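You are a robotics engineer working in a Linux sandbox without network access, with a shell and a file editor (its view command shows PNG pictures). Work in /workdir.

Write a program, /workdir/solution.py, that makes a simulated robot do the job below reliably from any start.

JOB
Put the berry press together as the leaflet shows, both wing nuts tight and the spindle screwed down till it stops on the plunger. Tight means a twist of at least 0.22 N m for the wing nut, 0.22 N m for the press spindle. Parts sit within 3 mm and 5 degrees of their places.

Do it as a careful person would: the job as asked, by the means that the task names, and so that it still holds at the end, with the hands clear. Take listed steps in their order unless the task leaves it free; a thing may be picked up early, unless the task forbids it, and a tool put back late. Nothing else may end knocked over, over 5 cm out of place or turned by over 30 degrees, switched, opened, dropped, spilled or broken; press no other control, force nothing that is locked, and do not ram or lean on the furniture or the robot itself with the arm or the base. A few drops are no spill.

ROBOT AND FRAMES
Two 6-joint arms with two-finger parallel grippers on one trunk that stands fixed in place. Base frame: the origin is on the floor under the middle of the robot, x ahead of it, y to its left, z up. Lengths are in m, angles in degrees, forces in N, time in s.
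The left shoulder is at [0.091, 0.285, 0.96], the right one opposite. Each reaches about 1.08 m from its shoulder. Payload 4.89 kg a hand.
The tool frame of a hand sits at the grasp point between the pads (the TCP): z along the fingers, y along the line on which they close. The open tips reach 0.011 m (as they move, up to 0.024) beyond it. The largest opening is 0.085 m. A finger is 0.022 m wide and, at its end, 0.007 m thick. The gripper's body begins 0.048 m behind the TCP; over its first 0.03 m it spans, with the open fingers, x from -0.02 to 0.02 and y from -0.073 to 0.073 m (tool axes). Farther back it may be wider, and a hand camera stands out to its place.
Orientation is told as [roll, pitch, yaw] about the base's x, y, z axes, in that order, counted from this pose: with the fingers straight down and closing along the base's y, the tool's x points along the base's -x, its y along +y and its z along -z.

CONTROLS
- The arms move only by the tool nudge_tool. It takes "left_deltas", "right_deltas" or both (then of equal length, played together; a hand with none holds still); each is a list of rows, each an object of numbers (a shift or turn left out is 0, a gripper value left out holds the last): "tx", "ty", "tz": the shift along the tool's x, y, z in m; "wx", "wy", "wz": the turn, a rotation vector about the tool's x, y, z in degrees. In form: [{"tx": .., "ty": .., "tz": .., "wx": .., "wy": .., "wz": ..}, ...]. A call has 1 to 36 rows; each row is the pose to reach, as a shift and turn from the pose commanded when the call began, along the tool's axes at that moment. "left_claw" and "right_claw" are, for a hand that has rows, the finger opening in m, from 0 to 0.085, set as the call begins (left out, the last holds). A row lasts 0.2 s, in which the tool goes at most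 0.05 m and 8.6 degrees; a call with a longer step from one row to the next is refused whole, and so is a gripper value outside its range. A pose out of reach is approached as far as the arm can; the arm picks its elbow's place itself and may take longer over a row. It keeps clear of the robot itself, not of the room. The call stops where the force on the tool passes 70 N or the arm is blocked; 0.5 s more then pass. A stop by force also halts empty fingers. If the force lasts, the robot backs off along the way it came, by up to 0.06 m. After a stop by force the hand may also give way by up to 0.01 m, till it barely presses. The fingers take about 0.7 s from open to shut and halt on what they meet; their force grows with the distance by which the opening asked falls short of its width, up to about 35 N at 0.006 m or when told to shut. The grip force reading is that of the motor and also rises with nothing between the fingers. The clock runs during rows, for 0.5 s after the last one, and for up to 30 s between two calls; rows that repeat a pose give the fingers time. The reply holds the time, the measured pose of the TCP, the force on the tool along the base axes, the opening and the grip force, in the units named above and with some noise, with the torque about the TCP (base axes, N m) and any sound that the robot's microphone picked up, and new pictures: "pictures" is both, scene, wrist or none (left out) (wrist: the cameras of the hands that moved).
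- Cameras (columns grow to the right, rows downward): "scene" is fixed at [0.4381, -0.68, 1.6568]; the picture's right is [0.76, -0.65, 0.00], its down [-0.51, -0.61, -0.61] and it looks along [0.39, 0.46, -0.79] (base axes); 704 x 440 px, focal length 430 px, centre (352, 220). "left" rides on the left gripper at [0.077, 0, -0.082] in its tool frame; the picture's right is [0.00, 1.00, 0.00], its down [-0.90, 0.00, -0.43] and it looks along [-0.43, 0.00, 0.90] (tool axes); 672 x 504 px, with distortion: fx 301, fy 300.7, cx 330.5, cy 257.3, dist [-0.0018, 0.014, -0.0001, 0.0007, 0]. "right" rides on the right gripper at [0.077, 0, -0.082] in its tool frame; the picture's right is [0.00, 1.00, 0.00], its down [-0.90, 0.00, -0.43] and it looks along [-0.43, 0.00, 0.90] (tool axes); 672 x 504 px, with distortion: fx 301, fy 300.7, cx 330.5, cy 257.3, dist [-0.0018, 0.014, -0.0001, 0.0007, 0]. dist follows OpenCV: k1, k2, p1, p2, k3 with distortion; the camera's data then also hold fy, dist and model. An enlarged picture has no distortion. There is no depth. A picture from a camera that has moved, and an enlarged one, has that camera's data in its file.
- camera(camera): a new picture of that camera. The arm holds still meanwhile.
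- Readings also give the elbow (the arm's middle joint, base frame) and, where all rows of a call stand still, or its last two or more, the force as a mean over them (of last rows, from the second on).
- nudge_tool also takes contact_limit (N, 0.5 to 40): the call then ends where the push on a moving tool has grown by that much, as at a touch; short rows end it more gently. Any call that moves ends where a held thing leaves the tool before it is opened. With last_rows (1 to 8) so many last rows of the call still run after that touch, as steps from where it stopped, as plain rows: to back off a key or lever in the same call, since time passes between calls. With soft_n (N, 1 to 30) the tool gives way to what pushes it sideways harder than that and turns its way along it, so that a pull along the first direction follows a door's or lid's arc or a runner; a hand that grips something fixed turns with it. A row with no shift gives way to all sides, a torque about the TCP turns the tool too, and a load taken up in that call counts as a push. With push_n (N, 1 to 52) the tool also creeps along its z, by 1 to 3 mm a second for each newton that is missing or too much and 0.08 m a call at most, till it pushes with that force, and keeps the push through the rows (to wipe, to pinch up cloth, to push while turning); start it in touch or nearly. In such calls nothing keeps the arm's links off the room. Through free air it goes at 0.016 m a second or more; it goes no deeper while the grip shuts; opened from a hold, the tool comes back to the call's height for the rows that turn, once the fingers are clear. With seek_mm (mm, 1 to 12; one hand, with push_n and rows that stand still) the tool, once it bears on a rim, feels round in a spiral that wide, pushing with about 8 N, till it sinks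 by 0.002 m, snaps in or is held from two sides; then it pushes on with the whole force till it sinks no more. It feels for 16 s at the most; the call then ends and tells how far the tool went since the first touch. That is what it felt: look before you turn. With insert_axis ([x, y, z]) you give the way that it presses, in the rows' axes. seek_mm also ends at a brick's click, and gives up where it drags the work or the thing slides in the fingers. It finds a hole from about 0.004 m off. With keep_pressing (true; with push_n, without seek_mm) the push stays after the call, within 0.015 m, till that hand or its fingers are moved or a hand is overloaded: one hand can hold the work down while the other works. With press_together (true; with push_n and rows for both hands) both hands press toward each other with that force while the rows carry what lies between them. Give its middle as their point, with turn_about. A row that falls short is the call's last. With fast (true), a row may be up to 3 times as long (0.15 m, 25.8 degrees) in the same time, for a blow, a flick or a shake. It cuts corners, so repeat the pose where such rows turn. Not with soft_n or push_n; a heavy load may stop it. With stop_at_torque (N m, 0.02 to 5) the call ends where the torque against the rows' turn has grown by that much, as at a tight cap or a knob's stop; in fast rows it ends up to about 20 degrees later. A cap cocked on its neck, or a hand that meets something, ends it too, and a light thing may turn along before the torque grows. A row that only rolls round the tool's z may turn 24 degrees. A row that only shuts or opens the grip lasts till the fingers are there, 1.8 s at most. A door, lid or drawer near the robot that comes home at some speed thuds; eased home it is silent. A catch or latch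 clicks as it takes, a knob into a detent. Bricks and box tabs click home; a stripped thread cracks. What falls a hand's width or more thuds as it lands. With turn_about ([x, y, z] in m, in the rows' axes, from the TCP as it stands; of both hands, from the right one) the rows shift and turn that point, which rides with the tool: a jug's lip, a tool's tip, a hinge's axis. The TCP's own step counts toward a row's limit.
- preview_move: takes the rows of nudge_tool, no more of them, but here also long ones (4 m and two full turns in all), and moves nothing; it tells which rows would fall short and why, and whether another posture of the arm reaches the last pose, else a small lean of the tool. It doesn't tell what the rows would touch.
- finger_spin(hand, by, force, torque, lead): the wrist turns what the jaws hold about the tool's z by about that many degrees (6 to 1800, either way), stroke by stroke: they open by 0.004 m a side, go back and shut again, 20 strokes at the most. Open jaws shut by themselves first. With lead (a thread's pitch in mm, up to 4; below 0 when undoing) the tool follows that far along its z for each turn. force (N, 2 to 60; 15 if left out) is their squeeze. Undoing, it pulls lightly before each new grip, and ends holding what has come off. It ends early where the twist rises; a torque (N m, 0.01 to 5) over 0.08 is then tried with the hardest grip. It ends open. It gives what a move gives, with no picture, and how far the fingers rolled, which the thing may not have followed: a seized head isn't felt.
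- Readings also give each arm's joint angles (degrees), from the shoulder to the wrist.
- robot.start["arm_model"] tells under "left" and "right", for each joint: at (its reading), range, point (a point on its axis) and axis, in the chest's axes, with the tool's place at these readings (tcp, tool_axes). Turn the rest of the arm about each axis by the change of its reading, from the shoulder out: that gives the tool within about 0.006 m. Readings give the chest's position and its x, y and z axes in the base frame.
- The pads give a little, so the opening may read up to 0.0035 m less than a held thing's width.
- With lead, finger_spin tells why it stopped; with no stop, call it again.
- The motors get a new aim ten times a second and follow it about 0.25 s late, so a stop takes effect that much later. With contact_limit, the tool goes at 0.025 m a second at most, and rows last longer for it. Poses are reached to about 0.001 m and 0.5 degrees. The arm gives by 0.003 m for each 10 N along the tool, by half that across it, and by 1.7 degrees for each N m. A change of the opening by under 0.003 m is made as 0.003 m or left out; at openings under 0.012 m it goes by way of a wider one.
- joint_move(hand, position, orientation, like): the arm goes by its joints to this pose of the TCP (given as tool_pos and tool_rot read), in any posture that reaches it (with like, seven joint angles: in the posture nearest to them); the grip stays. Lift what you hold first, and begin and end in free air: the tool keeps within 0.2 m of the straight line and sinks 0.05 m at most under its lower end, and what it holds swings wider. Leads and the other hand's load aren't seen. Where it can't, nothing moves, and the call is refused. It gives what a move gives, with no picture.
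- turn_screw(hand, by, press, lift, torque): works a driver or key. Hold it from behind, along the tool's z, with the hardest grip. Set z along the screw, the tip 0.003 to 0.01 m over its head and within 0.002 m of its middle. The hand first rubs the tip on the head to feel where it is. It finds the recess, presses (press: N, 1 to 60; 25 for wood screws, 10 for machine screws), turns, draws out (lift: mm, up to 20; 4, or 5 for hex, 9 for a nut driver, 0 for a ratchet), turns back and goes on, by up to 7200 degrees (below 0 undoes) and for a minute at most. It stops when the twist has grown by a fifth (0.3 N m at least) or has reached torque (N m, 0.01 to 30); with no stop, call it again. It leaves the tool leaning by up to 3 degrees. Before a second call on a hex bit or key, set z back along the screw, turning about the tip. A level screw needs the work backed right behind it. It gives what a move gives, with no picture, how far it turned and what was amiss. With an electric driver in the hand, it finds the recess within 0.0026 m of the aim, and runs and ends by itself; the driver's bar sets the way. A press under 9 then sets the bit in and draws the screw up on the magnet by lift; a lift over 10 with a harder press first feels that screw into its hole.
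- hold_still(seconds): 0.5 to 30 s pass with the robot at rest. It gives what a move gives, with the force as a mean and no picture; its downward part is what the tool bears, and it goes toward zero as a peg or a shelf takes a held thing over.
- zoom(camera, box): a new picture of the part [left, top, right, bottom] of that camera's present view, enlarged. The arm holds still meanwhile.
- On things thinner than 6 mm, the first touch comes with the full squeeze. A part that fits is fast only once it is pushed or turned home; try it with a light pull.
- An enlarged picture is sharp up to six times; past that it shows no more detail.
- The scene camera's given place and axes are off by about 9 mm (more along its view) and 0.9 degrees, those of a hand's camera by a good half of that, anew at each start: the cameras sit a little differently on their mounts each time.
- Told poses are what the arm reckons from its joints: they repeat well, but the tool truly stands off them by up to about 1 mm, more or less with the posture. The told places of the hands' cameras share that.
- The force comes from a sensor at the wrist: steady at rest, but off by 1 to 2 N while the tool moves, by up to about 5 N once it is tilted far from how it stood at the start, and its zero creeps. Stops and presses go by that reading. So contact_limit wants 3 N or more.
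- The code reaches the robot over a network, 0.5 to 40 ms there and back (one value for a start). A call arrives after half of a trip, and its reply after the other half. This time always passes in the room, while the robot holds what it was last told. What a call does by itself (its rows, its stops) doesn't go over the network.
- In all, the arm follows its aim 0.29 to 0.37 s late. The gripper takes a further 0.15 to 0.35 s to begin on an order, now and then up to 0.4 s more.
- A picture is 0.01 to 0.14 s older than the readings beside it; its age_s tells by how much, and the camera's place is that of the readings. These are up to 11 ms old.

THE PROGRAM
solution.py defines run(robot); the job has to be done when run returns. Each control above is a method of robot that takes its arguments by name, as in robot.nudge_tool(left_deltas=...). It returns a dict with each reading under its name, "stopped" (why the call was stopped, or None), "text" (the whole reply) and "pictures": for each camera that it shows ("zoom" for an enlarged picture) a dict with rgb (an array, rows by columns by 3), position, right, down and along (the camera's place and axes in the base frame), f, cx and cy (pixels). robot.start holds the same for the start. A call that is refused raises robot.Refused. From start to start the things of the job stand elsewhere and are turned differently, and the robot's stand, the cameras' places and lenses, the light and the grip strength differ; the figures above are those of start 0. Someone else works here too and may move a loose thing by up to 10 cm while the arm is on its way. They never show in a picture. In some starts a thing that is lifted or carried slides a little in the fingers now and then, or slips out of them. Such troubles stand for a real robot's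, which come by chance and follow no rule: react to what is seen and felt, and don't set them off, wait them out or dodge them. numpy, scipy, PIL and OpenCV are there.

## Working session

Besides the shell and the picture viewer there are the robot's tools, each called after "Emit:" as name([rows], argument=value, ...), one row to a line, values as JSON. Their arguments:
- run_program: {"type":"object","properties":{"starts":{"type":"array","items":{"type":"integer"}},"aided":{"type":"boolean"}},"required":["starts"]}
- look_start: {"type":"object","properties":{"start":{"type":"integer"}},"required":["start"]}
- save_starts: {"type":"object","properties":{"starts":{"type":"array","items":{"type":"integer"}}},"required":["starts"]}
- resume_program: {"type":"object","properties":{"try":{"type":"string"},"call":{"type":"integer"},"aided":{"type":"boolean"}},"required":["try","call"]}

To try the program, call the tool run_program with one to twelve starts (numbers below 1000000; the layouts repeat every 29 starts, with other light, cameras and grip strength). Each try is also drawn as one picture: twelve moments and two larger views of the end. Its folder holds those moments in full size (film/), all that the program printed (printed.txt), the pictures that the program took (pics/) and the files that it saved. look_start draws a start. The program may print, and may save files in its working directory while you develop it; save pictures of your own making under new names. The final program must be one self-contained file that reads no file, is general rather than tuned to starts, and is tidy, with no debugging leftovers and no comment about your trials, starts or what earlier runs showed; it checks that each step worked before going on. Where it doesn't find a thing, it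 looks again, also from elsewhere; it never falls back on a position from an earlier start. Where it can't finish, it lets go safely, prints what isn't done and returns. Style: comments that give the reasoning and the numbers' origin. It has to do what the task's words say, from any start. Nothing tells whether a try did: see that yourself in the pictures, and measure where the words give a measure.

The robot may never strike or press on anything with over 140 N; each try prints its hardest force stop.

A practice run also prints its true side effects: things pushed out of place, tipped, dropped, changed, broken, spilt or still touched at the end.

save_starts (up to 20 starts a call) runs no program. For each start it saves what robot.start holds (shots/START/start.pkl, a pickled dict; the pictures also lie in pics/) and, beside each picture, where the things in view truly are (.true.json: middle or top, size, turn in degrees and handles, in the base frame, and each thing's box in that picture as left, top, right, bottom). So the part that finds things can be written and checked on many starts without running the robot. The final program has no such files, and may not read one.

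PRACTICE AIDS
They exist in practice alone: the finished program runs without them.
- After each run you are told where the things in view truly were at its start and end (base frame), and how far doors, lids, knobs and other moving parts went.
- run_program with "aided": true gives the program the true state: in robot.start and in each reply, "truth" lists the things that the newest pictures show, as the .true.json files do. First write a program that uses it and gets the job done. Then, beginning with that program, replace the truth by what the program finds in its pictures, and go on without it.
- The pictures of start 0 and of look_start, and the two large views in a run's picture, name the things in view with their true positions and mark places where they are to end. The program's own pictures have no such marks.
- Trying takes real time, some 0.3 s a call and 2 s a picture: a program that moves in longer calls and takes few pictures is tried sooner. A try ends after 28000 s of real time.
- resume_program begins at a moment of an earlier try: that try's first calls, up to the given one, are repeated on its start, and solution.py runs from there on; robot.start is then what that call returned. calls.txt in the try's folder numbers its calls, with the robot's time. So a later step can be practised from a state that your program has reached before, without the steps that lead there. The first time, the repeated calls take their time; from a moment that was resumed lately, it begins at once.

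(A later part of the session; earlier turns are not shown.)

```bash
cd /workdir; cat src/p7_hand.py
```

```text
# ------------------------------------------------------------------------------------------------ handling

FLAT = [2 * MM, 2 * MM, 0.3 * MM, 0, 0, 3]                  # the doubt about a part that rests on a known level,
ROLLING = [2 * MM, 2 * MM, 0.5 * MM, 3, 3, 3]               # about one that may have rolled or may lean,
THREADED = [1 * MM, 1 * MM, 2 * MM, 0.5, 0.5, 3]            # about one on its thread,
GRIPPED = [1.2 * MM, 0.4 * MM, 0.4 * MM, 0.5, 0.7, 0.5]     # about one just gripped, in tool axes,
CARRIED = [0.4 * MM, 0.3 * MM, 1.0 * MM, 1.0, 1.0, 0.5]     # and about one carried since
PART_OF = {'post': ('pan', 'crossbar')}                     # these models overlap it, but don't hide it
# Where a part is tried if it bears on a rim: two rings, spaced by about the play that the fits have.
PECKS = [0 * X] + [r * MM * toward(a + turn) for r, turn in ((1.3, 0), (2.5, 30)) for a in (0, 180, 60, 240, 120, 300)]


class Grip:
    """A way to hold a part: the tool's pose in the part's frame.

    The point `at` (mm) comes to lie between the pads, `depth` mm behind their tips. At yaw 0 the fingers close
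    along the frame's y; `tilt` swings them about that line. `spare` is the gap at each pad before it shuts.
    """

    def __init__(self, at, yaw, width, depth, tilt=0, aside=0, spare=5, frame=np.eye(4), cost=None, least=None,
                 feels=False):
        self.width, self.opening = width * MM, (width + 2 * spare) * MM
        self.least = (width - 4.5 if least is None else least) * MM      # the pads give by up to 3.5 mm
        self.pose = (frame @ pose(np.array(at) * MM) @ spin(yaw) @ DOWN @ pose(turn=tilt * Y)
                     @ pose([aside * MM, 0, depth * MM - tip_reach(self.width)]))
        self.cost, self.feels = abs(tilt) / 5 if cost is None else cost, feels

    def holds(self, arm):
        return self.least < arm.width < self.width + 4 * MM


def backed(T, by=40 * MM):
    return T @ pose([0, 0, -by])


def upright(T):
    return pose(T[:3, 3], bearing(T[:3, 0]) * UP)


def kind_of(name):
    return name.rstrip(' 0123456789')


def middle_of(solids):
    return (np.min([s.low for s in solids], 0) + np.max([s.high for s in solids], 0)) / 2


def radius_of(solids, flat=False):
    corners = np.vstack([s.corners for s in solids]) - middle_of(solids)
    return np.linalg.norm(corners[:, :2] if flat else corners, axis=1).max()


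def postures(kind, rough):
    """The poses in which a part may be resting where it was spotted."""
    if kind == 'wing nut':
        # On its barrel, with the wings level or with one of them on the table (17.5 degrees); or standing.
        lying = [rough @ spin(yaw) @ pose([0, 12 * MM, NUT_RADIUS * MM], 90 * X) @ spin(roll)
                 for yaw in range(0, 360, 12) for roll in (0, 17.5, -17.5)]
        return lying + [rough @ spin(yaw) for yaw in range(0, 180, 10)]
    if kind == 'spindle':
        return [shifted(rough, SPINDLE_FOOT * MM * UP) @ spin(yaw) for yaw in range(90, 270, 6)]
    return [rough @ spin(yaw) for yaw in ((0, -2, 2) if kind == 'crossbar' else (0,))]


class Hands(Bench):
    """Finding, taking, carrying and setting down."""

    def __init__(self, robot):
        super().__init__(robot)
        self.held = None                        # the tool's pose in the frame of the part that it holds
        self.missed = []                        # tool poses at which a grip has failed: others are tried first

    def middle(self, name):
        solids, T = self.things[name]
        return carry(T, middle_of(solids))

    def close_up(self, arm, solids, T, margin):
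        return arm.look(carry(T, middle_of(solids)), radius_of(solids) + margin)

    def refit(self, arm, name, span, doubt, yaws=(0,), least=0.35):
        """Measures a known part in a close-up, near where it is believed to be; tells whether it is there."""
        solids, T = self.things[name]
        view, middle = self.close_up(arm, solids, T, span + 4 * MM), self.middle(name)
        others = self.others(name, 'table', *PART_OF.get(name, ()))
        edges_of = lambda v, S: visible_edges(v, solids, S, others)
        if len(edges_of(view, T)[0]) < 40:                  # it is hidden from here, so there is nothing to learn
            log('refit', name, view.n, 'hidden')  #dev
            return True
        guesses = [pose(middle, yaw * UP) @ shifted(T, -middle) for yaw in yaws]
        shifts = square(span, 1.25 * MM)
        S, quality, _ = fit_edges([view], edges_of, scan_edges([view], edges_of, guesses, shifts), doubt, reach=1.5 * MM)
        log('refit', name, view.n, show(S), 'moved', ((S - T)[:3, 3] * 1000).round(1), round(quality, 2))  #dev
        if quality > least:
            self.things[name] = (solids, S)
        return quality > least

    def triangulate(self, arm, name, yaws=(0,)):
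        """Measures a part under the upright hand from two sides: it lies where the two lines of sight cross."""
        weights, pulls = [], []
        for again in (False, True):
            if again:
                arm.roll(-120 if arm.posture(arm.aim)[1] < 40 else 120)
            if not self.refit(arm, name, 4 * MM, THREADED, yaws):
                return False
            sight = unit(self.middle(name) - carry(arm.pose, CAMERA[:3, 3]))
            weights.append(np.eye(3) - np.outer(sight, sight))
            pulls.append(weights[-1] @ self.middle(name))
        crossing = np.linalg.solve(sum(weights), sum(pulls))
        self.things[name] = (self.things[name][0], shifted(self.at(name), crossing - self.middle(name)))
        log('   crossing', show(self.at(name)))  #dev
        return True

    def nearest(self, point):
        return min((self.right, self.left), key=lambda arm: flat_distance(point, arm.base))

    def spot(self, views, name, allowed=True):
        """Where the pictures suggest that a part stands, clear of all that is known; or None."""
        own = (name, 'block') if name == 'spindle' else (name,)
        return spot(views, kind_of(name), self.table, allowed & (self.room(*own) > 6 * MM), self.others('table', *own))

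    def sight(self, name, within=0.14):
        """Looks for a part that stands near where it was, from up to three sides; tells whether it is there."""
        solids, kind = self.things[name][0], kind_of(name)
        last = self.middle(name)
        arm, others = self.nearest(last), self.others(name, 'table')
        edges_of = lambda v, S: visible_edges(v, solids, S, others)
        for T in islice(self.viewpoints(arm, last, 0.16 + radius_of(solids)), 3):
            if not self.travel(arm, T, 0.085):
                continue
            rough = self.spot([arm.look()], name, flat_distance(MAP, last) < within)
            if rough is None:
                continue
            guesses = postures(kind, rough)
            view = self.close_up(arm, solids, guesses[0], 15 * MM)
            T = scan_edges([view], edges_of, guesses, square(9 * MM, 1.5 * MM))
            T, quality, _ = fit_edges([view], edges_of, T, ROLLING if kind == 'wing nut' else FLAT)
            shown = len(edges_of(view, T)[0]) / (1 + len(visible_edges(view, solids, T)[0]))
            log('sight', name, view.n, show(rough)[:2], show(T), 'from last', ((rough[:3, 3] - last)[:2] * 1000).round(), round(quality, 2), round(shown, 2))  #dev
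            if quality > 0.42 and shown > 0.6:
                self.things[name] = (solids, T)
                return True
        return False

    def search(self, name, views):
        """Tries the likeliest places for a part in pictures of the table, till a close look confirms one."""
        allowed = True
        for _ in range(6):
            rough = self.spot(views, name, allowed)
            if rough is None:
                break
            log('candidate', name, show(rough)[:2], round(spot.score, 2))  #dev
            self.things[name] = (SOLIDS[kind_of(name)], postures(kind_of(name), rough)[0])
            if self.sight(name, 40 * MM):
                return True
            allowed = allowed & (flat_distance(MAP, rough[:3, 3]) > 40 * MM)
        return False

    def locate(self, name):
        """Measures a loose part afresh, as it may have been moved; if need be the whole table is searched."""
        if not (self.sight(name) or self.search(name, self.survey(self.left) + self.survey(self.right))):
            raise Trouble(f'the {kind_of(name)} was not found')

    def ease(self, arm, T, grip, rise, ignore):
        """How much room (mm) the open hand has at a pose and on its way there; None if it can't work there."""
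        poses = [T, backed(T, 20 * MM), backed(T)]
        if not all(arm.reaches(S) for S in poses + [shifted(T, rise * UP)]):
            return None
        if self.gap(arm, T, grip.opening, ignore=ignore) < 0.5 * MM:
            return None
        gap = min(self.gap(arm, S, grip.opening, ignore=(*ignore, 'table')) for S in poses)
        failures = sum(abs(T - S).max() < 0.03 for S in self.missed)
        return None if gap < 1.5 * MM else min(gap / MM, 10) - abs(arm.posture(T)[1]) / 100 - 6 * failures

    def plan(self, arm, name, grips, goals, lift, drop, ignore=(), start=None):
        """The grip and the goal that leave the most room where the part is taken and where it is put, or None."""
        best, start = (-np.inf, None), self.at(name) if start is None else start
        for grip in sorted(grips, key=lambda g: g.cost):
            if 20 - grip.cost < best[0]:
                break
            first = self.ease(arm, start @ grip.pose, grip, lift, (name,))
            for goal in goals if first is not None else ():
                second = self.ease(arm, goal @ grip.pose, grip, drop, (name, *ignore))
                if second is not None and first + second - grip.cost > best[0]:
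                    best = (first + second - grip.cost, (grip, goal))
                if second is not None and second > 8.5:
                    break
        return best[1]

    def clear_spots(self, name, radius, arms):
        """A few places on the table with `radius` free round them, the handiest for the given arms first."""
        room, edge, cells = (a[::5, ::5] for a in (self.room(name), self.room(*self.things), MAP + self.table * UP))
        # A small thing may skid 30 mm when a grip fails, so room is worth a longer way, most of all at the edge.
        cost = np.max([flat_distance(cells, arm.base) for arm in arms], 0) + flat_distance(cells, self.at(name)[:3, 3]) / 8
        cost -= 1.5 * np.minimum(room - radius, 30 * MM) + 3 * np.minimum(edge - radius, 45 * MM)
        chosen = []
        fit = (room > radius) & (edge > max(radius, 50 * MM))
        for p in cells[fit][cost[fit].argsort()]:
            if all(flat_distance(p, q) > 60 * MM for q in chosen):
                chosen.append(p)
                if len(chosen) == 14:
                    break
        return chosen

    def take(self, arm, name, grip, lift):
        """Grips a part and lifts it; tells whether it was there."""
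        self.missed.append(self.at(name) @ grip.pose)
        if not self.travel(arm, backed(self.missed[-1]), grip.opening):
            return False
        if not self.refit(arm, name, 2.5 * MM, FLAT, least=0.3):
            return False
        pick = self.at(name) @ grip.pose
        arm.move(backed(pick, 20 * MM))
        if arm.move(pick, contact_limit=6) or np.linalg.norm((arm.pose - pick)[:3, 3]) < 2 * MM:
            if grip.feels:
                # The pads have to reach right down: feel for the table, then rise by what they lengthen as they shut.
                arm.move(shifted(pick, -6 * MM * UP), shift=1.5 * MM, contact_limit=4)
                longer = (tip_reach(grip.width) - tip_reach(arm.width)) * -pick[2, 2]
                arm.move(shifted(pick, (arm.pose[2, 3] - pick[2, 3] + longer + 0.2 * MM) * UP))
            arm.claw(0)
            if grip.holds(arm):
                self.missed.pop()
                self.held = inv(self.at(name)) @ arm.pose
                arm.move(shifted(arm.aim, lift * UP), shift=15 * MM)
                if grip.holds(arm):
                    self.in_hand(arm, name, GRIPPED)
                return True
        self.let_go(arm, grip)
        return False

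    def in_hand(self, arm, name, doubt, slides=(0,)):
        """Measures how a part sits in the fingers; it may have slid out of them by any of the `slides`."""
        solids, others, held = self.things[name][0], self.others(name, 'table', 'block'), self.held
        view = self.close_up(arm, solids, arm.pose @ inv(held), 10 * MM)

        def edges_of(v, tool):
            points, tangents = visible_edges(v, solids, tool @ inv(held), others)
            return carry(inv(held), points), tangents @ held[:3, :3]

        # Each millimetre of slide has to be paid for by a slightly better fit.
        fits = [(*fit_edges([view], edges_of, backed(arm.pose, -slide), doubt, arm.pose[:3, :3], 1.2 * MM)[:2], slide) for slide in slides]
        tool, quality, _ = max(fits, key=lambda fit: fit[1] - 0.006 * fit[2] / MM)
        log('in hand', name, view.n, show(inv(arm.pose) @ tool), *[round(f[1], 2) for f in fits])  #dev
        if quality > 0.3:
            self.held = held @ inv(tool) @ arm.pose

    def check_grip(self, arm, name, grip):
        if not grip.holds(arm):
            raise Slipped(f'the {kind_of(name)} slipped out of the fingers')

    def bring(self, arm, name, grip, goal):
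        """Carries the held part to a pose in free air and lines it up there."""
        self.check_grip(arm, name, grip)
        solids, T = self.things.pop(name)
        try:
            arrived = self.travel(arm, goal @ self.held, load=carry(inv(self.held), skin(solids)))
        finally:
            self.things[name] = (solids, arm.pose @ inv(self.held))
        if not arrived:
            raise Trouble(f'there is no free way for the {kind_of(name)}')
        self.check_grip(arm, name, grip)
        self.in_hand(arm, name, CARRIED, np.arange(0, 9, 2) * MM)
        arm.settle(goal @ self.held)

    def lower(self, arm, goal, limit=9):
        """Lowers the held part till something bears it; tells how far short of the goal that was."""
        T = goal @ self.held
        arm.move(shifted(T, -2.5 * MM * UP), contact_limit=limit)
        log('short %.1f' % ((arm.pose - T)[2, 3] * 1000))  #dev
        return (arm.pose - T)[2, 3]

    def seat(self, arm, name, grip, goal, drop, slack=3 * MM):
        """Sets the held part into its place from `drop` above; if it bears on a rim, it is lifted and tried beside."""
        self.bring(arm, name, grip, shifted(goal, drop * UP))
        short = None
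        for offset in PECKS:
            if short is not None:
                arm.move(shifted(arm.aim, 3 * MM * UP))
                arm.settle(shifted(goal, offset + (short + 3 * MM) * UP) @ self.held)
            short = self.lower(arm, shifted(goal, offset))
            self.check_grip(arm, name, grip)
            if short < slack:
                self.things[name] = (self.things[name][0], shifted(goal, offset))
                return
        raise Trouble(f'the {kind_of(name)} would not go into its place')

    def let_go(self, arm, grip):
        arm.claw(grip.opening)
        self.held = None
        arm.move(backed(arm.aim), shift=15 * MM)

    def transfer(self, arm, name, grip, goal, lift, drop, slack=3 * MM):
        """Takes a part to a goal and lets go of it; tells whether it is seen there afterwards."""
        log('TRANSFER', arm.side, name, show(self.at(name)), '->', show(goal), 'grip', show(grip.pose))  #dev
        if not self.take(arm, name, grip, lift):
            return False
        self.seat(arm, name, grip, goal, drop, slack)
        self.let_go(arm, grip)
        return self.refit(arm, name, 2.5 * MM, ROLLING, least=0.3)
```

```bash
cd /workdir; cat src/p8_job.py
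```

```text
# ------------------------------------------------------------------------------------------------ the job

def low_grip(frame, yaw, width, tilt, **more):
    """A grip on a small thing that lies on the table, at the origin of `frame`, with the pads 1 mm over the table.

    A tilted pad reaches down with one corner only, so that corner goes beside the thing's middle.
    """
    lean = np.radians(abs(tilt))
    aside = np.sign(tilt) * min(8.0, abs(tilt) / 2.5)
    return Grip((0, 0, 1 + (11 - abs(aside)) * np.sin(lean) + 2 * np.cos(lean)), yaw, width, 2, tilt, aside, frame=frame, **more)


def table_frame(T):
    """For a nut on its side, perhaps rolled onto a wing: a level frame on the table under its base, y along its axis."""
    return pose(T[:3, 3] - NUT_RADIUS * MM * UP, (bearing(T[:3, 2]) - 90) * UP)


def nut_shifts(T):
    """Grips on each pair of opposite sides of a lying nut's outline. They only serve to move it about."""
    sides = ((0, WING_TIP, 90, NUT_SPAN), (0.5, 15.5, 66, 40.3), (-3, 14, 41, 36.3), (0, 11.7, 0, 23.5))
    return [low_grip(inv(T) @ table_frame(T) @ pose([side * x * MM, y * MM, 0]), flip + side * yaw, width, tilt, spare=4, least=10)
            for x, y, yaw, width in sides for side in ((1, -1) if 0 < yaw < 90 else (1,)) for flip in (0, 180)
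            for tilt in (0, 15, -15, 30, -30, 45, -45, 55, -55)]


def nut_raises(T):
    """Grips across the wing tips, leaning toward the nut's top, so that they still serve when it stands."""
    return [low_grip(inv(T) @ table_frame(T) @ pose([0, WING_TIP * MM, 0]), 90 * side, NUT_SPAN, side * tilt,
                     cost=abs(tilt - 25) / 5, feels=True)
            for side in (1, -1) for tilt in (15, 25, 35, 45)]


# The staves by the posts are held by their edges, as no finger fits between stave and post; the others by their
# faces, as no finger fits between two staves.
STAVE_EDGES = [Grip((0, 0, 86), yaw, 22, 10) for yaw in (0, 180)]
STAVE_FACES = [Grip((0, 0, 86), yaw, 12, 10, tilt, spare=4) for yaw in (90, -90) for tilt in (0, 10, -10, 20, -20, 30, -30)]
HOOP_GRIPS = [Grip((0, 57.5, 8), yaw, 23, 6, frame=spin(a)) for a in range(0, 360, 30) for yaw in (0, 180)] + \
             [low_grip(spin(a) @ pose([0, 57.5 * MM, MM]), yaw, 23, tilt, cost=4 + abs(tilt) / 5)
              for a in range(0, 360, 30) for yaw in (0, 180) for tilt in (15, -15, 30, -30)]
PLUNGER_GRIPS = [Grip((0, 0, 104), yaw, 39.8, 10, tilt) for yaw in range(0, 360, 30) for tilt in (0, 15, -15, 30, -30)]
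BAR_GRIPS = [Grip((0, 0, 8), yaw, 30, 5) for yaw in (0, 180)] + \
            [low_grip(pose((BAR_HEIGHT + 1) * MM * UP), yaw, 28, tilt, cost=2 + abs(tilt) / 5)
             for yaw in range(0, 360, 15) for tilt in (0, 15, -15, 23, -23, 30, -30, 37, -37, 45, -45)]
NUT_GRIPS = [Grip((0, 0, 6), yaw, 2 * NUT_RADIUS, 3, spare=6) for yaw in (0, 180)]
STANDING_NUT_GRIPS = [low_grip(pose(2 * MM * UP), yaw, 2 * NUT_RADIUS, tilt, spare=6) for yaw in (0, 180) for tilt in (0, 15, -15, 30, -30)] + \
                     [Grip((0, 0, WING_TIP), yaw, NUT_SPAN, 8, tilt, cost=2 + abs(tilt) / 5) for yaw in (90, -90) for tilt in (0, 15, -15, 30, -30, 45, -45)]
HUB_GRIPS = [Grip((0, 0, 87), yaw, 22, 7, spare=8) for yaw in (0, 180)]
LEANING_HUB_GRIPS = [Grip((0, 0, 87), yaw + off, 22, 7, tilt) for yaw in (0, 180) for off in (22, -22)
                     for tilt in (10, -10, 15, -15, 20, -20, 25, -25, 30, -30)]

Thread = namedtuple('Thread', 'grips opening rise pitch start seat')
NUT_THREAD = Thread(NUT_GRIPS, 56 * MM, 0, 1.25 * MM, 202 * MM, (SHOULDER + BAR_HEIGHT) * MM)
SPINDLE_THREAD = Thread(HUB_GRIPS, 38 * MM, 24 * MM, 3 * MM, 167.5 * MM, (PAN_FLOOR + PLUNGER_HEIGHT) * MM)


LIFT, DROP = 35 * MM, 25 * MM


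def ways_to_move(kind, solids, T, table):
    """Sets of grips for moving a part about the table, each with the posture in which it then rests."""
    same = shifted(T, -carry(T, middle_of(solids)) * [1, 1, 0] - table * UP)
    if kind == 'wing nut' and T[2, 2] < 0.9:
        return [(nut_raises(T), np.eye(4)), (nut_shifts(T), same)]
    return [({'wing nut': STANDING_NUT_GRIPS, 'hoop': HOOP_GRIPS, 'plunger': PLUNGER_GRIPS, 'crossbar': BAR_GRIPS}[kind], same)]


def all_round(T, step=30):
    return [T @ spin(a) for a in range(0, 360, step)]


class Job(Hands):
    """The leaflet's steps."""

    def look_round(self):
        """Finds the table and all parts, and calibrates both hand cameras."""
        left, right = self.left, self.right
        views = self.survey(right)
        self.set_wood(right, views, right.base[2] - 0.2)
        # Only at the table's true height do all pictures put the thin hoop in one place and at its size.
        self.table = max(right.base[2] - np.arange(0.14, 0.32, 0.01),
                         key=lambda z: best_match(plan_view(views, 'metal', z + HOOP_HEIGHT * MM), LOOKS['hoop'])[0])
        self.things['pan'] = ([rod(118, 0, POST_TOP)], self.must(spot(views, 'pan', self.table), 'pan'))
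        T, close = self.calibrate(right, ring_edges_alone, self.at('pan'), RING_TOP * MM, 70 * MM, range(0, 30, 3), True)
        self.table = T[2, 3]
        for view in views:
            view.remount(right.mount)
        self.things['pan'] = (PAN, self.orient_pan(T, views + close))
        more = self.survey(left)
        self.set_wood(left, more, self.table)
        self.chart_table(views + more)
        for name in ('rack 0', 'rack 1'):
            self.things[name] = (FULL_RACK, self.must(spot(more, 'rack', self.table, self.room() > 35 * MM), 'stave rack'))
        front, rear = sorted(('rack 0', 'rack 1'), key=lambda name: self.at(name)[0, 3])
        rack_edges = lambda name: lambda v, S: visible_edges(v, FULL_RACK, S, self.others(name, 'table'))
        T, close = self.calibrate(left, rack_edges(front), self.at(front), 60 * MM, 110 * MM, (-2, -1, 0, 1, 2), False)
        for view in more:
            view.remount(left.mount)
        guesses = [pose([*self.at(rear)[:2, 3], T[2, 3]], T[:3, :3]) @ spin(a) for a in (-2, -1, 0, 1, 2)]
        S = scan_edges(more, rack_edges(rear), guesses, square(15 * MM, 1.5 * MM))
        S, quality, _ = fit_edges(more + close, rack_edges(rear), S, FLAT)
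        log('rack', show(S), quality)  #dev
        left.level = self.table - T[2, 3]
        left.aim = shifted(left.aim, left.level * UP)
        self.slots = []
        for name, rack in ((front, T), (rear, S)):
            self.things[name] = (RACK, shifted(rack, (self.table - rack[2, 3]) * UP))
            self.slots += [self.at(name) @ slot(k) for k in range(6)]
        for k, T in enumerate(self.slots):
            self.things[f'stave {k}'] = (STAVE, T)
        # Till the rest is known, the hands keep above the tallest of it, as if the table were that much higher.
        outline, T = self.things['table']
        self.things['table'] = (outline, shifted(T, PLUNGER_HEIGHT * MM * UP))
        for name in ('hoop', 'crossbar', 'plunger', 'spindle', 'wing nut 0', 'wing nut 1'):
            if not (self.search(name, views + more) or self.search(name, self.survey(left) + self.survey(right))):
                raise Trouble(f'the {kind_of(name)} was not found')
            if name == 'spindle':
                self.things['block'] = (SPINDLE_BLOCK, shifted(upright(self.at(name)), -SPINDLE_FOOT * MM * UP))
        self.things['table'] = (outline, T)
        for name, (solids, T) in self.things.items(): name[:5] != 'stave' and log(name, show(T))  #dev

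    def pan_reach(self, T):
        """How far from the right arm's foot the farthest work on the pan lies."""
        posts = carry(T, np.outer([1, -1], POST_X * MM * X))
        return max(*flat_distance(posts, self.right.base), flat_distance(T[:3, 3], self.right.base) + SOCKET_RADIUS * MM)

    def drag_plan(self):
        """The shortest free pull that brings the pan in reach: the poses of the shut hand at its start and end."""
        arm, T = self.right, self.at('pan')
        room, others = self.room('pan'), self.others('pan', 'table')
        outline = carry(T, np.vstack([solid.corners for solid in PAN[:2]]))
        for length, aside in product(np.arange(0.02, 0.2, 0.01), (0, 12, -12, 24, -24, 36, -36, 48, -48, 60, -60)):
            way = toward(arm.heading(T[:3, 3]) + 180 + aside)
            goal = shifted(T, length * way)
            if self.pan_reach(goal) > WORK_REACH - 8 * MM or room.flat[flat_distance(MAP, goal[:3, 3]).argmin()] < 0.115:
                continue
            gaps = [least_gap(outline + s * way, np.zeros(len(outline)), others) for s in np.linspace(0, length, 8)]
            if min(gaps) < min(12 * MM, gaps[0] - MM):
                continue
            # The shut fingers meet the ring's inner wall 33 mm from its middle, with their tips 8 mm over its floor.
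            hook = T[:3, 3] + 33 * MM * way + (PAN_FLOOR * MM + 8 * MM + tip_reach(0)) * UP
            poses = [arm.rolled(hook, -UP, roll) for roll in range(-150, 151, 15)]
            pulls = [(shifted(S, -10 * MM * way), S, shifted(S, (length + DRAG_LOSS) * way)) for S in poses]
            clearance = lambda a, b, c: min(least_gap(*arm.body(a, 0), [(POSTS, T)]), least_gap(*arm.body(b, 0), [(POSTS, T)]),
                                            self.gap(arm, b, 0, ignore=['pan']), self.gap(arm, c, 0, ignore=['pan']))
            a, b, c = max(pulls, key=lambda pull: clearance(*pull))
            if clearance(a, b, c) > 6 * MM and arm.reaches(backed(a)):
                return a, c, goal
        raise Trouble('the pan is out of reach and hemmed in')

    def sight_pan(self):
        """Measures the pan afresh by its ring, from two sides."""
        arm, views, (_, T) = self.right, [], self.things['pan']
        self.things['pan'] = ([rod(118, 0, POST_TOP)], T)
        for S in self.viewpoints(arm, T[:3, 3] + RING_TOP * MM * UP, 0.26):
            if len(views) < 2 and self.travel(arm, S, 0.085):
                views.append(arm.look(T[:3, 3] + RING_TOP * MM * UP, 150 * MM))
                S = scan_edges(views[-1:], ring_edges_alone, [T @ spin(a) for a in range(-15, 15, 3)], square(18 * MM, 1.5 * MM), True)
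                T, quality, _ = fit_edges(views, ring_edges_alone, S, FLAT, signed=True)
                log('pan', views[-1].n, show(T), quality)  #dev
        if quality < 0.4:
            raise Trouble('the pan was not found')
        self.things['pan'] = (PAN, self.orient_pan(shifted(T, (self.table - T[2, 3]) * UP), views))

    def draw_pan_near(self):
        """Slides the pan along the table till the right hand reaches all of it with the fingers straight down."""
        arm = self.right
        for _ in range(4):
            if self.pan_reach(self.at('pan')) < WORK_REACH:
                return
            start, end, goal = self.drag_plan()
            log('DRAG', show(start), show(end))  #dev
            arm.claw(0)
            if self.travel(arm, backed(start)) and arm.move(start, contact_limit=8):
                arm.move(end, shift=6 * MM)
                self.things['pan'] = (PAN, shifted(goal, (arm.pose - end)[:3, 3] * [1, 1, 0]))
                arm.move(shifted(arm.aim, -15 * MM * unit((end - start)[:3, 3])))
            arm.move(shifted(arm.aim, (start[2, 3] + 0.2 - arm.aim[2, 3]) * UP))
            self.sight_pan()
        raise Trouble('the pan would not slide')

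    def racked(self):
        """The staves that are not in the pan yet, the nearest to the right arm first."""
        names = [name for name in self.things if kind_of(name) == 'stave' and name not in self.done]
        return sorted(names, key=lambda name: flat_distance(self.middle(name), self.right.base))

    def pass_staves(self):
        """The left hand moves staves that the right one can't reach into empty slots that it can."""
        handy = lambda name, T: any(self.ease(self.right, T @ g.pose, g, 30 * MM, [name]) is not None for g in STAVE_FACES if not g.cost)
        for name in [name for name in self.racked() if not handy(name, self.at(name))]:
            empty = [T for T in self.slots if handy(name, T)
                     and all(flat_distance(T[:3, 3], self.middle(other)) > 15 * MM for other in self.racked())]
            plan = self.plan(self.left, name, STAVE_EDGES + STAVE_FACES, [S for T in empty for S in all_round(T, 180)], 30 * MM, 24 * MM)
            if plan and not self.transfer(self.left, name, *plan, 30 * MM, 24 * MM, 9 * MM):
                raise Trouble('stave not passed')

    def set_staves(self):
        for k in (0, 6, 1, 2, 3, 4, 5, 7, 8, 9, 10, 11):
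            for _ in range(4):
                grips, goals = STAVE_FACES if k % 6 else STAVE_EDGES, all_round(self.at('pan') @ socket(k), 180)
                plans = ((name, self.plan(self.right, name, grips, goals, 30 * MM, 28 * MM)) for name in self.racked())
                name, plan = next((found for found in plans if found[1]), (None, None))
                if plan is None:
                    self.pass_staves()
                elif self.transfer(self.right, name, *plan, 30 * MM, 28 * MM, 12 * MM):
                    self.done.append(name)
                    break
                else:
                    raise Trouble('stave not set')
            else:
                raise Trouble('a stave could not be set')

    def moves(self, name, start, wanted=lambda T: True):
        """The ways (arm, grip, goal) to take a part from `start` to a wanted pose on the table, the handiest first."""
        solids = self.things[name][0]
        for (grips, rest), arm in product(ways_to_move(kind_of(name), solids, start, self.table), (self.right, self.left)):
            usable = [g for g in grips if self.ease(arm, start @ g.pose, g, LIFT, (name,)) is not None]
            for p in self.clear_spots(name, radius_of(solids, flat=True) + 10 * MM, (arm, self.right)) if usable else ():
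                goals = list(filter(wanted, (pose(p, yaw * UP) @ rest for yaw in range(0, 360, 30))))
                while goals and (plan := self.plan(arm, name, usable, goals, LIFT, DROP, start=start)):
                    yield arm, *plan
                    goals = [T for T in goals if T is not plan[1]]

    def prepare(self, name, plan_for):
        """Moves a part about the table till `plan_for` its pose finds a way to build it in; gives that plan."""
        last_move = lambda T: next(self.moves(name, T, plan_for), None)
        for _ in range(8):
            self.locate(name)
            T = self.at(name)
            if plan := plan_for(T):
                return plan
            move = last_move(T) or next((m for m in islice(self.moves(name, T), 120) if last_move(m[2])), None)
            if move is None:
                raise Trouble(f'the {kind_of(name)} lies where no hand can take it')
            self.transfer(move[0], name, *move[1:], LIFT, DROP, slack=np.inf)
        raise Trouble(f'the {kind_of(name)} could not be brought to hand')

    def install(self, name, grips, height, step, drop):
        """Puts a part on the pan's axis, `height` mm over the table."""
        goals = all_round(self.at('pan') @ pose(height * MM * UP), step)
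        for _ in range(4):
            plan = self.prepare(name, lambda T: self.plan(self.right, name, grips, goals, 20 * MM, drop, start=T))
            if self.transfer(self.right, name, *plan, 20 * MM, drop):
                return
        raise Trouble(f'the {name} could not be put on')

    def set_hoop(self):
        self.install('hoop', HOOP_GRIPS, HOOP_SEAT, 30, 20 * MM)

    def set_plunger(self):
        self.install('plunger', PLUNGER_GRIPS, PAN_FLOOR, 30, 0.115)

    def set_crossbar(self):
        self.install('crossbar', BAR_GRIPS, SHOULDER, 180, 38 * MM)

    def regrip(self, name, thread, look):
        """Lets go of a part on its thread, turns the hand back as far as the wrist goes and grips it again."""
        arm, (solids, T) = self.right, self.things[name]
        now = upright(arm.pose @ inv(self.held))
        self.things[name] = (solids, pose([*T[:2, 3], now[2, 3]], now[:3, :3]))
        arm.claw(thread.opening)
        self.held = None
        if thread.rise:
            clear = backed(arm.aim, thread.rise)
            over = backed(self.at(name) @ thread.grips[0].pose, thread.rise)[:3, 3]
            arm.follow(arm.line(arm.aim, clear, 12 * MM) + arm.line(clear, arm.rolled(over, -UP, arm.posture(clear)[1])))
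        if look and not self.triangulate(arm, name, range(-36, 13, 6)):
            raise Slipped(f'the {kind_of(name)} is not on its thread')
        poses = [upright(self.at(name)) @ grip.pose for grip in thread.grips]
        T = max((S for S in poses if arm.reaches(S)), key=lambda S: arm.posture(S)[1])
        arm.roll(arm.posture(arm.aim)[1] - arm.posture(T)[1])
        if thread.rise:
            arm.settle(backed(T, thread.rise), 2 * MM)
            if not arm.move(T, contact_limit=6):
                raise Trouble(f'the hand was stopped at the {kind_of(name)}')
        arm.settle(T, 0.9 * MM)
        arm.claw(0)
        if not thread.grips[0].holds(arm):
            raise Slipped(f'the {kind_of(name)} is not on its thread')
        self.held = inv(upright(self.at(name))) @ arm.pose

    def tighten(self):
        """Turns on in small steps; tells whether the twist reached its mark."""
        arm = self.right
        zero = arm.twist()
        for turned in np.arange(0, arm.posture(arm.aim)[1] + STROKE_END, 2.5):
            arm.roll(2.5)
            if arm.torque[2] - zero > 0.75 * TWIST and arm.twist() - zero > TWIST:
                return True
            if turned % 60 == 57.5 and arm.twist() - zero < 0.06:
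                break
        return False

    def screw(self, name, thread):
        """Screws the held part down, a stroke of the wrist at a time, till it is tight on its seat."""
        arm, firm, calm = self.right, False, False
        for stroke in range(int(3 * (thread.start - thread.seat) / thread.pitch) + 8):
            self.regrip(name, thread, look=not calm or stroke % 4 == 0)
            left = self.at(name)[2, 3] - self.table - thread.seat
            log('STROKE', stroke, 'over seat %.1f' % (left * 1000))  #dev
            if firm and left < 3 * MM:
                firm = calm = False
                if self.tighten():
                    self.things[name] = (self.things[name][0], upright(arm.pose @ inv(self.held)))
                    arm.claw(thread.opening)
                    arm.move(backed(arm.aim), shift=15 * MM)
                    self.triangulate(arm, name, range(-30, 31, 6))  #dev
                    return
            else:
                before = arm.force
                firm = not arm.roll(arm.posture(arm.aim)[1] + STROKE_END, ROW_ROLL if left > 2 * MM + thread.pitch else 10, thread.pitch, stop_at_torque=0.12)
                calm = not firm and np.linalg.norm(arm.force - before) < 5
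        raise Trouble(f'the {kind_of(name)} did not come tight')

    def pinpoint(self, name):
        """Measures what a part is to be screwed to, from just over it."""
        arm = self.right
        over = self.middle(name) + 65 * MM * UP
        if not (self.travel(arm, arm.rolled(over, -UP, -60), 0.085) and self.triangulate(arm, name)):
            raise Trouble(f'the {kind_of(name)} was not found')
        return upright(self.at(name))

    def set_nut(self, k):
        name, arm = f'wing nut {k}', self.right
        post = self.at('pan') @ pose([(1 - 2 * k) * POST_X * MM, 0, 0])
        plan_for = lambda T: T[2, 2] > 0.9 and self.plan(arm, name, NUT_GRIPS, all_round(shifted(post, NUT_THREAD.start * UP)), 20 * MM, 15 * MM, start=T)
        for _ in range(4):
            self.prepare(name, plan_for)
            self.things['post'] = (POST_END, post)
            post = pose([*self.pinpoint('post')[:2, 3], self.table])
            del self.things['post']
            plan = plan_for(self.at(name))
            if plan and self.take(arm, name, plan[0], 20 * MM):
                self.seat(arm, name, *plan, 15 * MM)
                self.screw(name, NUT_THREAD)
                return
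        raise Trouble('a wing nut could not be put on')

    def set_spindle(self):
        arm = self.right
        for _ in range(4):
            boss = pose([*self.pinpoint('crossbar')[:2, 3], self.table + SPINDLE_THREAD.start])
            self.locate('spindle')
            plan = self.plan(arm, 'spindle', HUB_GRIPS + LEANING_HUB_GRIPS, all_round(boss), 42 * MM, 50 * MM)
            if plan and self.take(arm, 'spindle', plan[0], 42 * MM):
                self.seat(arm, 'spindle', *plan, 50 * MM, 10 * MM)
                self.screw('spindle', SPINDLE_THREAD)
                return
        raise Trouble('the spindle could not be put in')

    @staticmethod
    def must(T, name):
        if T is None:
            raise Trouble(f'the {name} was not found')
        return T

    @staticmethod
    def set_wood(arm, views, table):
        arm.wood = wood_colour(views, table)
        for view in views:
            view.wood = arm.wood

    @staticmethod
    def orient_pan(T, views):
        """The ring looks the same every 30 degrees; the posts and the spout tell which way the pan faces."""
        def shows(S, tone, points):
            total = 0.0
            for view in views:
                at = view.pixels(carry(S, np.array(points) * MM))[None]
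                total += (sample(view.tone(tone), at) * sample(open_share(view), at) * view.inside(at)).sum()
            return total

        posts = [(side * POST_X, 0, z) for side in (1, -1) for z in range(SHOULDER, POST_TOP, 3)]
        T = max((T @ spin(30 * k) for k in range(6)), key=lambda S: shows(S, 'metal', posts))
        return max((T, T @ spin(180)), key=lambda S: shows(S, 'red', [(0, -r, 40) for r in range(128, 146, 3)]))


def ring_edges_alone(view, T):
    return ring_edges(view, T, posts=[])


DRAG_LOSS = 17 * MM
WORK_REACH, STROKE_END, TWIST, HOOP_SEAT = 0.862, 160, 0.36, 128


def run(robot):
    robot = Counted(robot)  #dev
    job = Job(robot)
    job.done = []
    steps = [('finding the parts', job.look_round), ('drawing the pan near', job.draw_pan_near),
             ('the staves', job.set_staves), ('the hoop', job.set_hoop), ('the plunger', job.set_plunger),
             ('the crossbar', job.set_crossbar), ('the first wing nut', lambda: job.set_nut(0)),
             ('the second wing nut', lambda: job.set_nut(1)), ('the spindle', job.set_spindle),
             ('clearing the hands', lambda: job.park(job.busy))]
    for k, (name, step) in enumerate(steps):
        if skip(job, robot, k): continue  #dev
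        try:
            step()
        except (Trouble, robot.Refused) as trouble:
            log('GAVE UP', traceback.format_exc())  #dev
            print(f'Gave up: {trouble}. Not done:', ', '.join(name for name, _ in steps[k:]))
            return
```

```bash
cd /workdir; for s in 3 4 5 11; do echo == $s; grep -E "^(candidate|sight|DROP|  truth|TROUBLE|NOT TAKEN|natural|no route|TRANSFER)" runs/027_start$s/log.txt | cut -c1-190; done | head -230
```

```text
== 3
candidate hoop [ 724. -446.] 0.82
sight hoop 28 [ 726. -446.] [ 725.5 -446.2  740.9    0.     0.     0.6] from last [2. 0.] 0.98 1.0
candidate crossbar [ 862. -546.] 0.76
sight crossbar 30 [ 864. -546.] [ 864.3 -546.   740.6    0.     0.    91.3] from last [2. 0.] 0.74 1.0
candidate plunger [ 704. -616.] 0.86
sight plunger 32 [ 704. -616.] [ 705.7 -616.6  740.3    0.     0.     0.6] from last [0. 0.] 0.77 1.0
candidate spindle [ 928. -502.] 0.61
sight spindle 34 [ 930. -500.] [ 929.9 -499.6  749.6    0.     0.    89.6] from last [2. 2.] 0.75 1.0
candidate wing nut 0 [914.  14.] 0.5
sight wing nut 0 36 [914.  14.] [925.4  21.  750.1  74.6 -58.4 -30.3] from last [ 0. -0.] 0.45 0.99
candidate wing nut 1 [976. 224.] 0.48
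sight wing nut 1 38 [974. 224.] [983.4 234.2 750.4  86.1 -27.8 -27.4] from last [-2. -0.] 0.63 0.99
TRANSFER right stave 0 [698.8   8.8 749.1   0.    0.   89.6] -> [ 797.6 -228.   781.1    0.     0.   -74.6] grip [ -0.    0.   99.7   0.  180.    0. ]
TRANSFER right stave 1 [699.1  46.8 749.1   0.    0.   89.6] -> [ 767.5 -118.9  781.1    0.     0.   105.4] grip [ -0.    0.   99.7   0.  180.    0. ]
TRANSFER right stave 2 [699.4  84.8 749.1   0.    0.   89.6] -> [ 822.9 -213.1  781.1    0.     0.   135.4] grip [ -0.    0.  100.  127.3 127.3  -0. ]
TRANSFER right stave 3 [699.7 122.8 749.1   0.    0.   89.6] -> [ 837.3 -187.7  781.1    0.     0.   165.4] grip [ -0.    0.  100.  127.3 127.3  -0. ]
sight wing nut 0 56 [914.  14.] [925.2  20.8 750.1  74.5 -58.3 -30. ] from last [-1. -1.] 0.47 0.99
DROP wing nut 0 [ 745.  -106.1  973.4   67.7  -66.6  -39.8]
sight wing nut 1 72 [976. 222.] [983.5 234.  750.5  90.6 -25.3 -29.4] from last [-1. -3.] 0.71 0.99
DROP wing nut 1 [786.   14.  960.7  87.1 -40.7 -43.7]
DROP stave 4 [ 699.7 -143.3  819.8    0.8    0.6  118.6]
  truth [0.701, -0.142, 0.83] -61.0 1
DROP stave 6 [ 889.1 -266.   811.1    0.5    0.    67.4]
  truth [0.89, -0.266, 0.79] -111.0 0
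DROP stave 5 [778.4 107.3 769.9   0.5   0.3  91.2]
  truth [0.807, 0.101, 0.778] -87.0 90
DROP stave 7 [ 879.8 -127.8  810.4    0.7    0.2   50. ]
  truth [0.829, -0.092, 0.791] -123.0 90
sight spindle 144 [ 930. -500.] [ 929.4 -500.4  749.6    0.     0.    89.5] from last [ 0. -0.] 0.76 0.92
DROP spindle [759.9  27.5 892.5  -0.5   0.5  82.4]
sight plunger 160 [ 704. -616.] [ 705.3 -616.2  740.4    0.     0.    -1.8] from last [-2.  1.] 0.81 1.0
DROP plunger [ 710.6 -434.7  881.6    0.2   -0.    12.1]
  truth [0.783, -0.501, 0.772] -137.0 103
sight hoop 176 [ 726. -446.] [ 726.  -446.8  740.7    0.     0.     0.4] from last [0. 0.] 0.9 0.74
DROP hoop [ 700.1 -260.9  867.5    0.8    1.3   18.5]
  truth [0.689, -0.275, 0.786] -70.0 35
sight crossbar 192 [ 868. -546.] [ 869.1 -546.7  740.6    0.     0.    90.4] from last [4. 0.] 0.77 0.98
DROP crossbar [ 905.5 -312.6  906.     0.6   -0.8   76.7]
  truth [0.974, -0.32, 0.753] -114.0 0
== 4
candidate hoop [ 680. -366.] 0.78
sight hoop 28 [ 680. -368.] [ 679.4 -368.   739.9    0.     0.     0.7] from last [ 0. -2.] 1.0 1.0
candidate crossbar [ 844. -456.] 0.73
sight crossbar 30 [ 846. -458.] [ 846.5 -458.5  739.8    0.     0.   102.8] from last [ 2. -2.] 0.95 1.0
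candidate plunger [ 724. -588.] 0.84
sight plunger 32 [ 724. -590.] [ 725.4 -588.5  740.1    0.     0.    -0.5] from last [ 0. -2.] 0.74 1.0
candidate spindle [ 928. -398.] 0.57
sight spindle 34 [ 932. -400.] [ 932.  -401.1  748.7    0.     0.    90.4] from last [ 4. -2.] 0.64 1.0
candidate wing nut 0 [922. 322.] 0.51
sight wing nut 0 36 [924. 320.] [918.8 308.2 749.5  22.5 111.6 117.5] from last [ 2. -2.] 0.5 0.99
candidate wing nut 1 [896.  76.] 0.51
sight wing nut 1 38 [898.  74.] [903.4  86.6 749.4  94.6 -15.6 -18.5] from last [ 2. -2.] 0.63 0.99
TRANSFER right stave 0 [700.4 110.  748.3   0.    0.   90.3] -> [ 790.8 -105.4  780.3    0.     0.    -7.5] grip [ -0.    0.   99.7   0.  180.    0. ]
TRANSFER right stave 1 [700.3 148.  748.3   0.    0.   90.3] -> [678.6 -90.5 780.3   0.    0.   -7.5] grip [ -0.    0.   99.7   0.  180.    0. ]
TRANSFER right stave 2 [700.1 186.  748.3   0.    0.   90.3] -> [787.  -76.3 780.3   0.    0.   22.5] grip [ -0.    0.  100.  127.3 127.3  -0. ]
TRANSFER right stave 3 [699.9 224.  748.3   0.    0.   90.3] -> [769.2 -53.  780.3   0.    0.   52.5] grip [ -0.    2.4  99.8 122.  122.  -10.7]
sight wing nut 0 56 [924. 320.] [919.  308.2 749.5  22.5 111.6 117.7] from last [1. 1.] 0.57 0.99
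DROP wing nut 0 [698.4 -15.5 833.4   7.4 121.9 126. ]
sight wing nut 1 72 [898.  74.] [903.1  86.7 749.4  94.7 -15.4 -18.6] from last [-1. -2.] 0.63 0.99
DROP wing nut 1 [792.6  98.7 926.4  90.9 -33.4 -34.4]
DROP stave 6 [ 721.4 -170.8  818.5    0.7    0.3   50.8]
  truth [0.807, -0.301, 0.746] -42.0 90
DROP stave 4 [911.3  -3.9 813.6  -0.3   0.6  70.9]
  truth [0.835, 0.021, 0.751] -113.0 90
DROP stave 7 [694.3 232.4 779.9  -0.1   0.5  59.4]
  truth [0.692, 0.233, 0.816] -121.0 0
DROP stave 5 [717.6   5.3 817.7  -0.1   0.2  69.5]
  truth [0.675, 0.043, 0.775] 115.0 129
sight spindle 144 [ 932. -400.] [ 931.8 -401.3  748.7    0.     0.    90.4] from last [0. 1.] 0.67 0.96
DROP spindle [ 771.7 -254.8  877.9   -0.3    0.7  109.2]
sight plunger 160 [ 724. -590.] [ 725.5 -588.7  740.1    0.     0.     0.7] from last [-1. -1.] 0.77 1.0
NOT TAKEN plunger
sight hoop 163 [ 678. -368.] [ 679.3 -368.   739.7    0.     0.     0.9] from last [-1.  0.] 1.0 1.0
DROP hoop [ 717.  -361.1  869.6    0.5   -0.4   16.6]
  truth [0.714, -0.357, 0.747] -94.0 0
sight crossbar 179 [ 846. -458.] [ 846.5 -458.4  739.9    0.     0.   102.8] from last [-1.  0.] 0.91 1.0
DROP crossbar [ 832.2 -272.2  961.2    0.5   -0.6   82.4]
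  truth [0.817, -0.32, 0.765] -101.0 0
== 5
candidate hoop [ 732. -492.] 0.82
sight hoop 28 [ 732. -490.] [ 732.6 -490.5  739.6    0.     0.    -0.2] from last [0. 2.] 1.0 1.0
candidate crossbar [ 870. -630.] 0.76
sight crossbar 30 [ 874. -630.] [ 873.7 -630.5  739.3    0.     0.    73.6] from last [4. 0.] 0.85 1.0
candidate plunger [ 720. -648.] 0.85
sight plunger 32 [ 722. -650.] [ 722.5 -649.4  739.6    0.     0.    -0.2] from last [ 2. -2.] 0.71 1.0
candidate spindle [ 974. -550.] 0.59
sight spindle 34 [ 980. -548.] [ 980.8 -548.8  748.8    0.     0.    89.7] from last [6. 2.] 0.67 1.0
candidate wing nut 0 [976. 128.] 0.49
sight wing nut 0 36 [976. 128.] [986.5 136.1 749.1  81.2 -49.7 -25.7] from last [ 0. -0.] 0.47 0.99
candidate wing nut 1 [946.   6.] 0.42
sight wing nut 1 38 [944.   2.] [936.2  13.8 749.1  89.2  23.8  46.9] from last [-2. -4.] 0.6 0.99
TRANSFER right stave 0 [749.6 -39.5 748.1   0.    0.   90.1] -> [ 835.6 -221.9  780.1    0.     0.    94.6] grip [ -0.    0.   99.7   0.  180.    0. ]
TRANSFER right stave 1 [749.5  -1.5 748.1   0.    0.   90.1] -> [ 844.6 -334.7  780.1    0.     0.   -85.4] grip [ -0.    0.   99.7   0.  180.    0. ]
TRANSFER right stave 2 [749.4  36.5 748.1   0.    0.   90.1] -> [ 808.  -231.7  780.1    0.     0.   124.6] grip [ -0.    0.  100.  127.3 127.3  -0. ]
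TRANSFER right stave 3 [749.3  74.5 748.1   0.    0.   90.1] -> [ 789.  -254.   780.1    0.     0.   154.6] grip [ -0.    0.  100.  127.3 127.3  -0. ]
sight wing nut 0 56 [976. 128.] [986.  136.3 749.1  81.5 -49.3 -24.7] from last [-2. -0.] 0.41 0.99
sight wing nut 0 58 [974. 128.] [984.9 137.1 749.3  84.1 -34.6 -35.1] from last [-4. -0.] 0.69 0.99
DROP wing nut 0 [ 765.2 -215.   892.4   79.8  -47.   -48.4]
sight wing nut 1 74 [946.   4.] [936.5  14.1 749.   89.5  23.2  47.4] from last [ 2. -1.] 0.6 0.99
DROP stave 4 [ 893.6 -325.2  811.3    1.     0.3   61.5]
  truth [1.013, -0.274, 0.746] 176.0 90
DROP stave 6 [ 887.  -466.5  795.2   -0.1    0.3   56.5]
  truth [0.888, -0.467, 0.79] -123.0 0
DROP stave 5 [791.3  58.  766.3   0.9   0.1  85.8]
  truth [0.793, 0.057, 0.79] -94.0 0
DROP stave 7 [ 790.  -416.7  786.2    0.8    0.1  130.2]
  truth [0.855, -0.402, 0.746] 178.0 90
sight spindle 132 [ 978. -548.] [ 980.  -548.6  748.5    0.     0.    89.7] from last [-3.  1.] 0.71 0.89
DROP spindle [ 876.5 -514.9  930.    -0.1   -0.3   68.1]
sight plunger 148 [ 722. -650.] [ 722.3 -649.6  739.4    0.     0.    -0.7] from last [-0. -1.] 0.72 1.0
DROP plunger [ 904.  -503.6  873.9   -0.1    0.3   21.3]
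  truth [1.028, -0.392, 0.772] -131.0 103
sight hoop 164 [ 732. -490.] [ 732.4 -490.6  739.8    0.     0.    -0.1] from last [-1.  1.] 1.0 1.0
NOT TAKEN hoop
sight crossbar 167 [ 874. -630.] [ 874.3 -630.6  739.8    0.     0.    73.3] from last [0. 1.] 0.78 0.79
DROP crossbar [ 866.7 -562.4  965.5    0.4    0.8   81.5]
  truth [0.919, -0.593, 0.755] 108.0 90
== 11
candidate hoop [ 876. -360.] 0.85
sight hoop 28 [ 876. -360.] [ 876.2 -360.3  739.4    0.     0.    -0.5] from last [0. 0.] 0.99 1.0
candidate crossbar [ 800. -616.] 0.79
sight crossbar 30 [ 802. -618.] [ 800.6 -616.8  739.5    0.     0.   118.7] from last [ 2. -2.] 0.83 1.0
candidate plunger [ 720. -438.] 0.86
sight plunger 32 [ 720. -438.] [ 720.6 -437.3  739.4    0.     0.    -1.2] from last [0. 0.] 0.73 1.0
candidate spindle [ 976. -446.] 0.49
sight spindle 34 [ 980. -448.] [ 979.3 -448.2  748.3    0.     0.    90.1] from last [ 4. -2.] 0.78 1.0
candidate wing nut 0 [790. 356.] 0.52
sight wing nut 0 36 [790. 354.] [798.3 365.3 749.   86.6 -35.1  -9.2] from last [ 0. -2.] 0.64 0.99
candidate wing nut 1 [676.  90.] 0.39
sight wing nut 1 38 [674.  90.] [ 676.5   78.7  748.9   34.5 -108.8 -108.9] from last [-2. -0.] 0.57 0.99
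TRANSFER right stave 0 [750.   60.5 747.9   0.    0.   90.2] -> [ 803.3 -225.2  779.9    0.     0.   -87.9] grip [ -0.    0.   99.7   0.  180.    0. ]
TRANSFER right stave 1 [749.9  98.5 747.9   0.    0.   90.2] -> [ 799.3 -112.1  779.9    0.     0.    92.1] grip [ -0.    0.   99.7   0.  180.    0. ]
TRANSFER right stave 2 [749.8 136.5 747.9   0.    0.   90.2] -> [ 831.3 -216.6  779.9    0.     0.   122.1] grip [ -0.    0.  100.  127.3 127.3  -0. ]
TRANSFER right stave 3 [749.6 174.5 747.9   0.    0.   90.2] -> [ 851.3 -195.1  779.9    0.     0.   -27.9] grip [ -0.    2.4  99.8 122.  122.  -10.7]
sight wing nut 0 58 [790. 354.] [798.4 365.1 749.3  86.4 -34.1  -9.6] from last [-3. -1.] 0.58 0.99
DROP wing nut 0 [ 744.7 -104.5  914.    76.3  -54.3  -30.8]
sight wing nut 1 74 [674.  90.] [ 676.4   79.   749.    47.  -108.2 -115.3] from last [4. 1.] 0.56 0.99
DROP wing nut 1 [ 930.2 -326.7  918.5   55.   -99.2 -109.9]
DROP stave 4 [ 891.6 -153.9  800.4    0.4    0.1   64. ]
  truth [0.891, -0.155, 0.83] -116.0 0
DROP stave 6 [ 988.4 -189.1  768.5    0.6   -0.2   78.1]
  truth [0.95, -0.185, 0.78] -98.0 48
DROP stave 5 [868.9  59.7 798.7   0.4   0.5  86.4]
  truth [0.817, 0.075, 0.746] -168.0 90
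DROP stave 7 [ 758.3 -262.8  810.5    0.4    0.8   55.9]
  truth [0.724, -0.204, 0.786] 110.0 90
sight spindle 146 [ 978. -448.] [ 980.1 -448.8  748.2    0.     0.    90.1] from last [-1.  0.] 0.73 0.89
DROP spindle [ 783.6 -373.8  942.     0.6   -0.3  110.8]
sight plunger 162 [ 720. -438.] [ 720.4 -437.4  739.3    0.     0.     0.2] from last [-1. -1.] 0.74 1.0
DROP plunger [ 837.7 -452.5  776.    -0.    -0.2  -11.5]
  truth [0.838, -0.46, 0.806] -92.0 12
sight hoop 178 [ 878. -358.] [ 876.7 -359.   739.4    0.     0.    -1.1] from last [2. 2.] 0.98 0.66
sight crossbar 180 [ 802. -618.] [ 800.7 -616.8  739.4    0.     0.   118.7] from last [ 1. -1.] 0.8 1.0
DROP crossbar [800.   92.1 798.5   1.2  -1.   89.3]
  truth [0.807, 0.091, 0.759] 90.0 28
```

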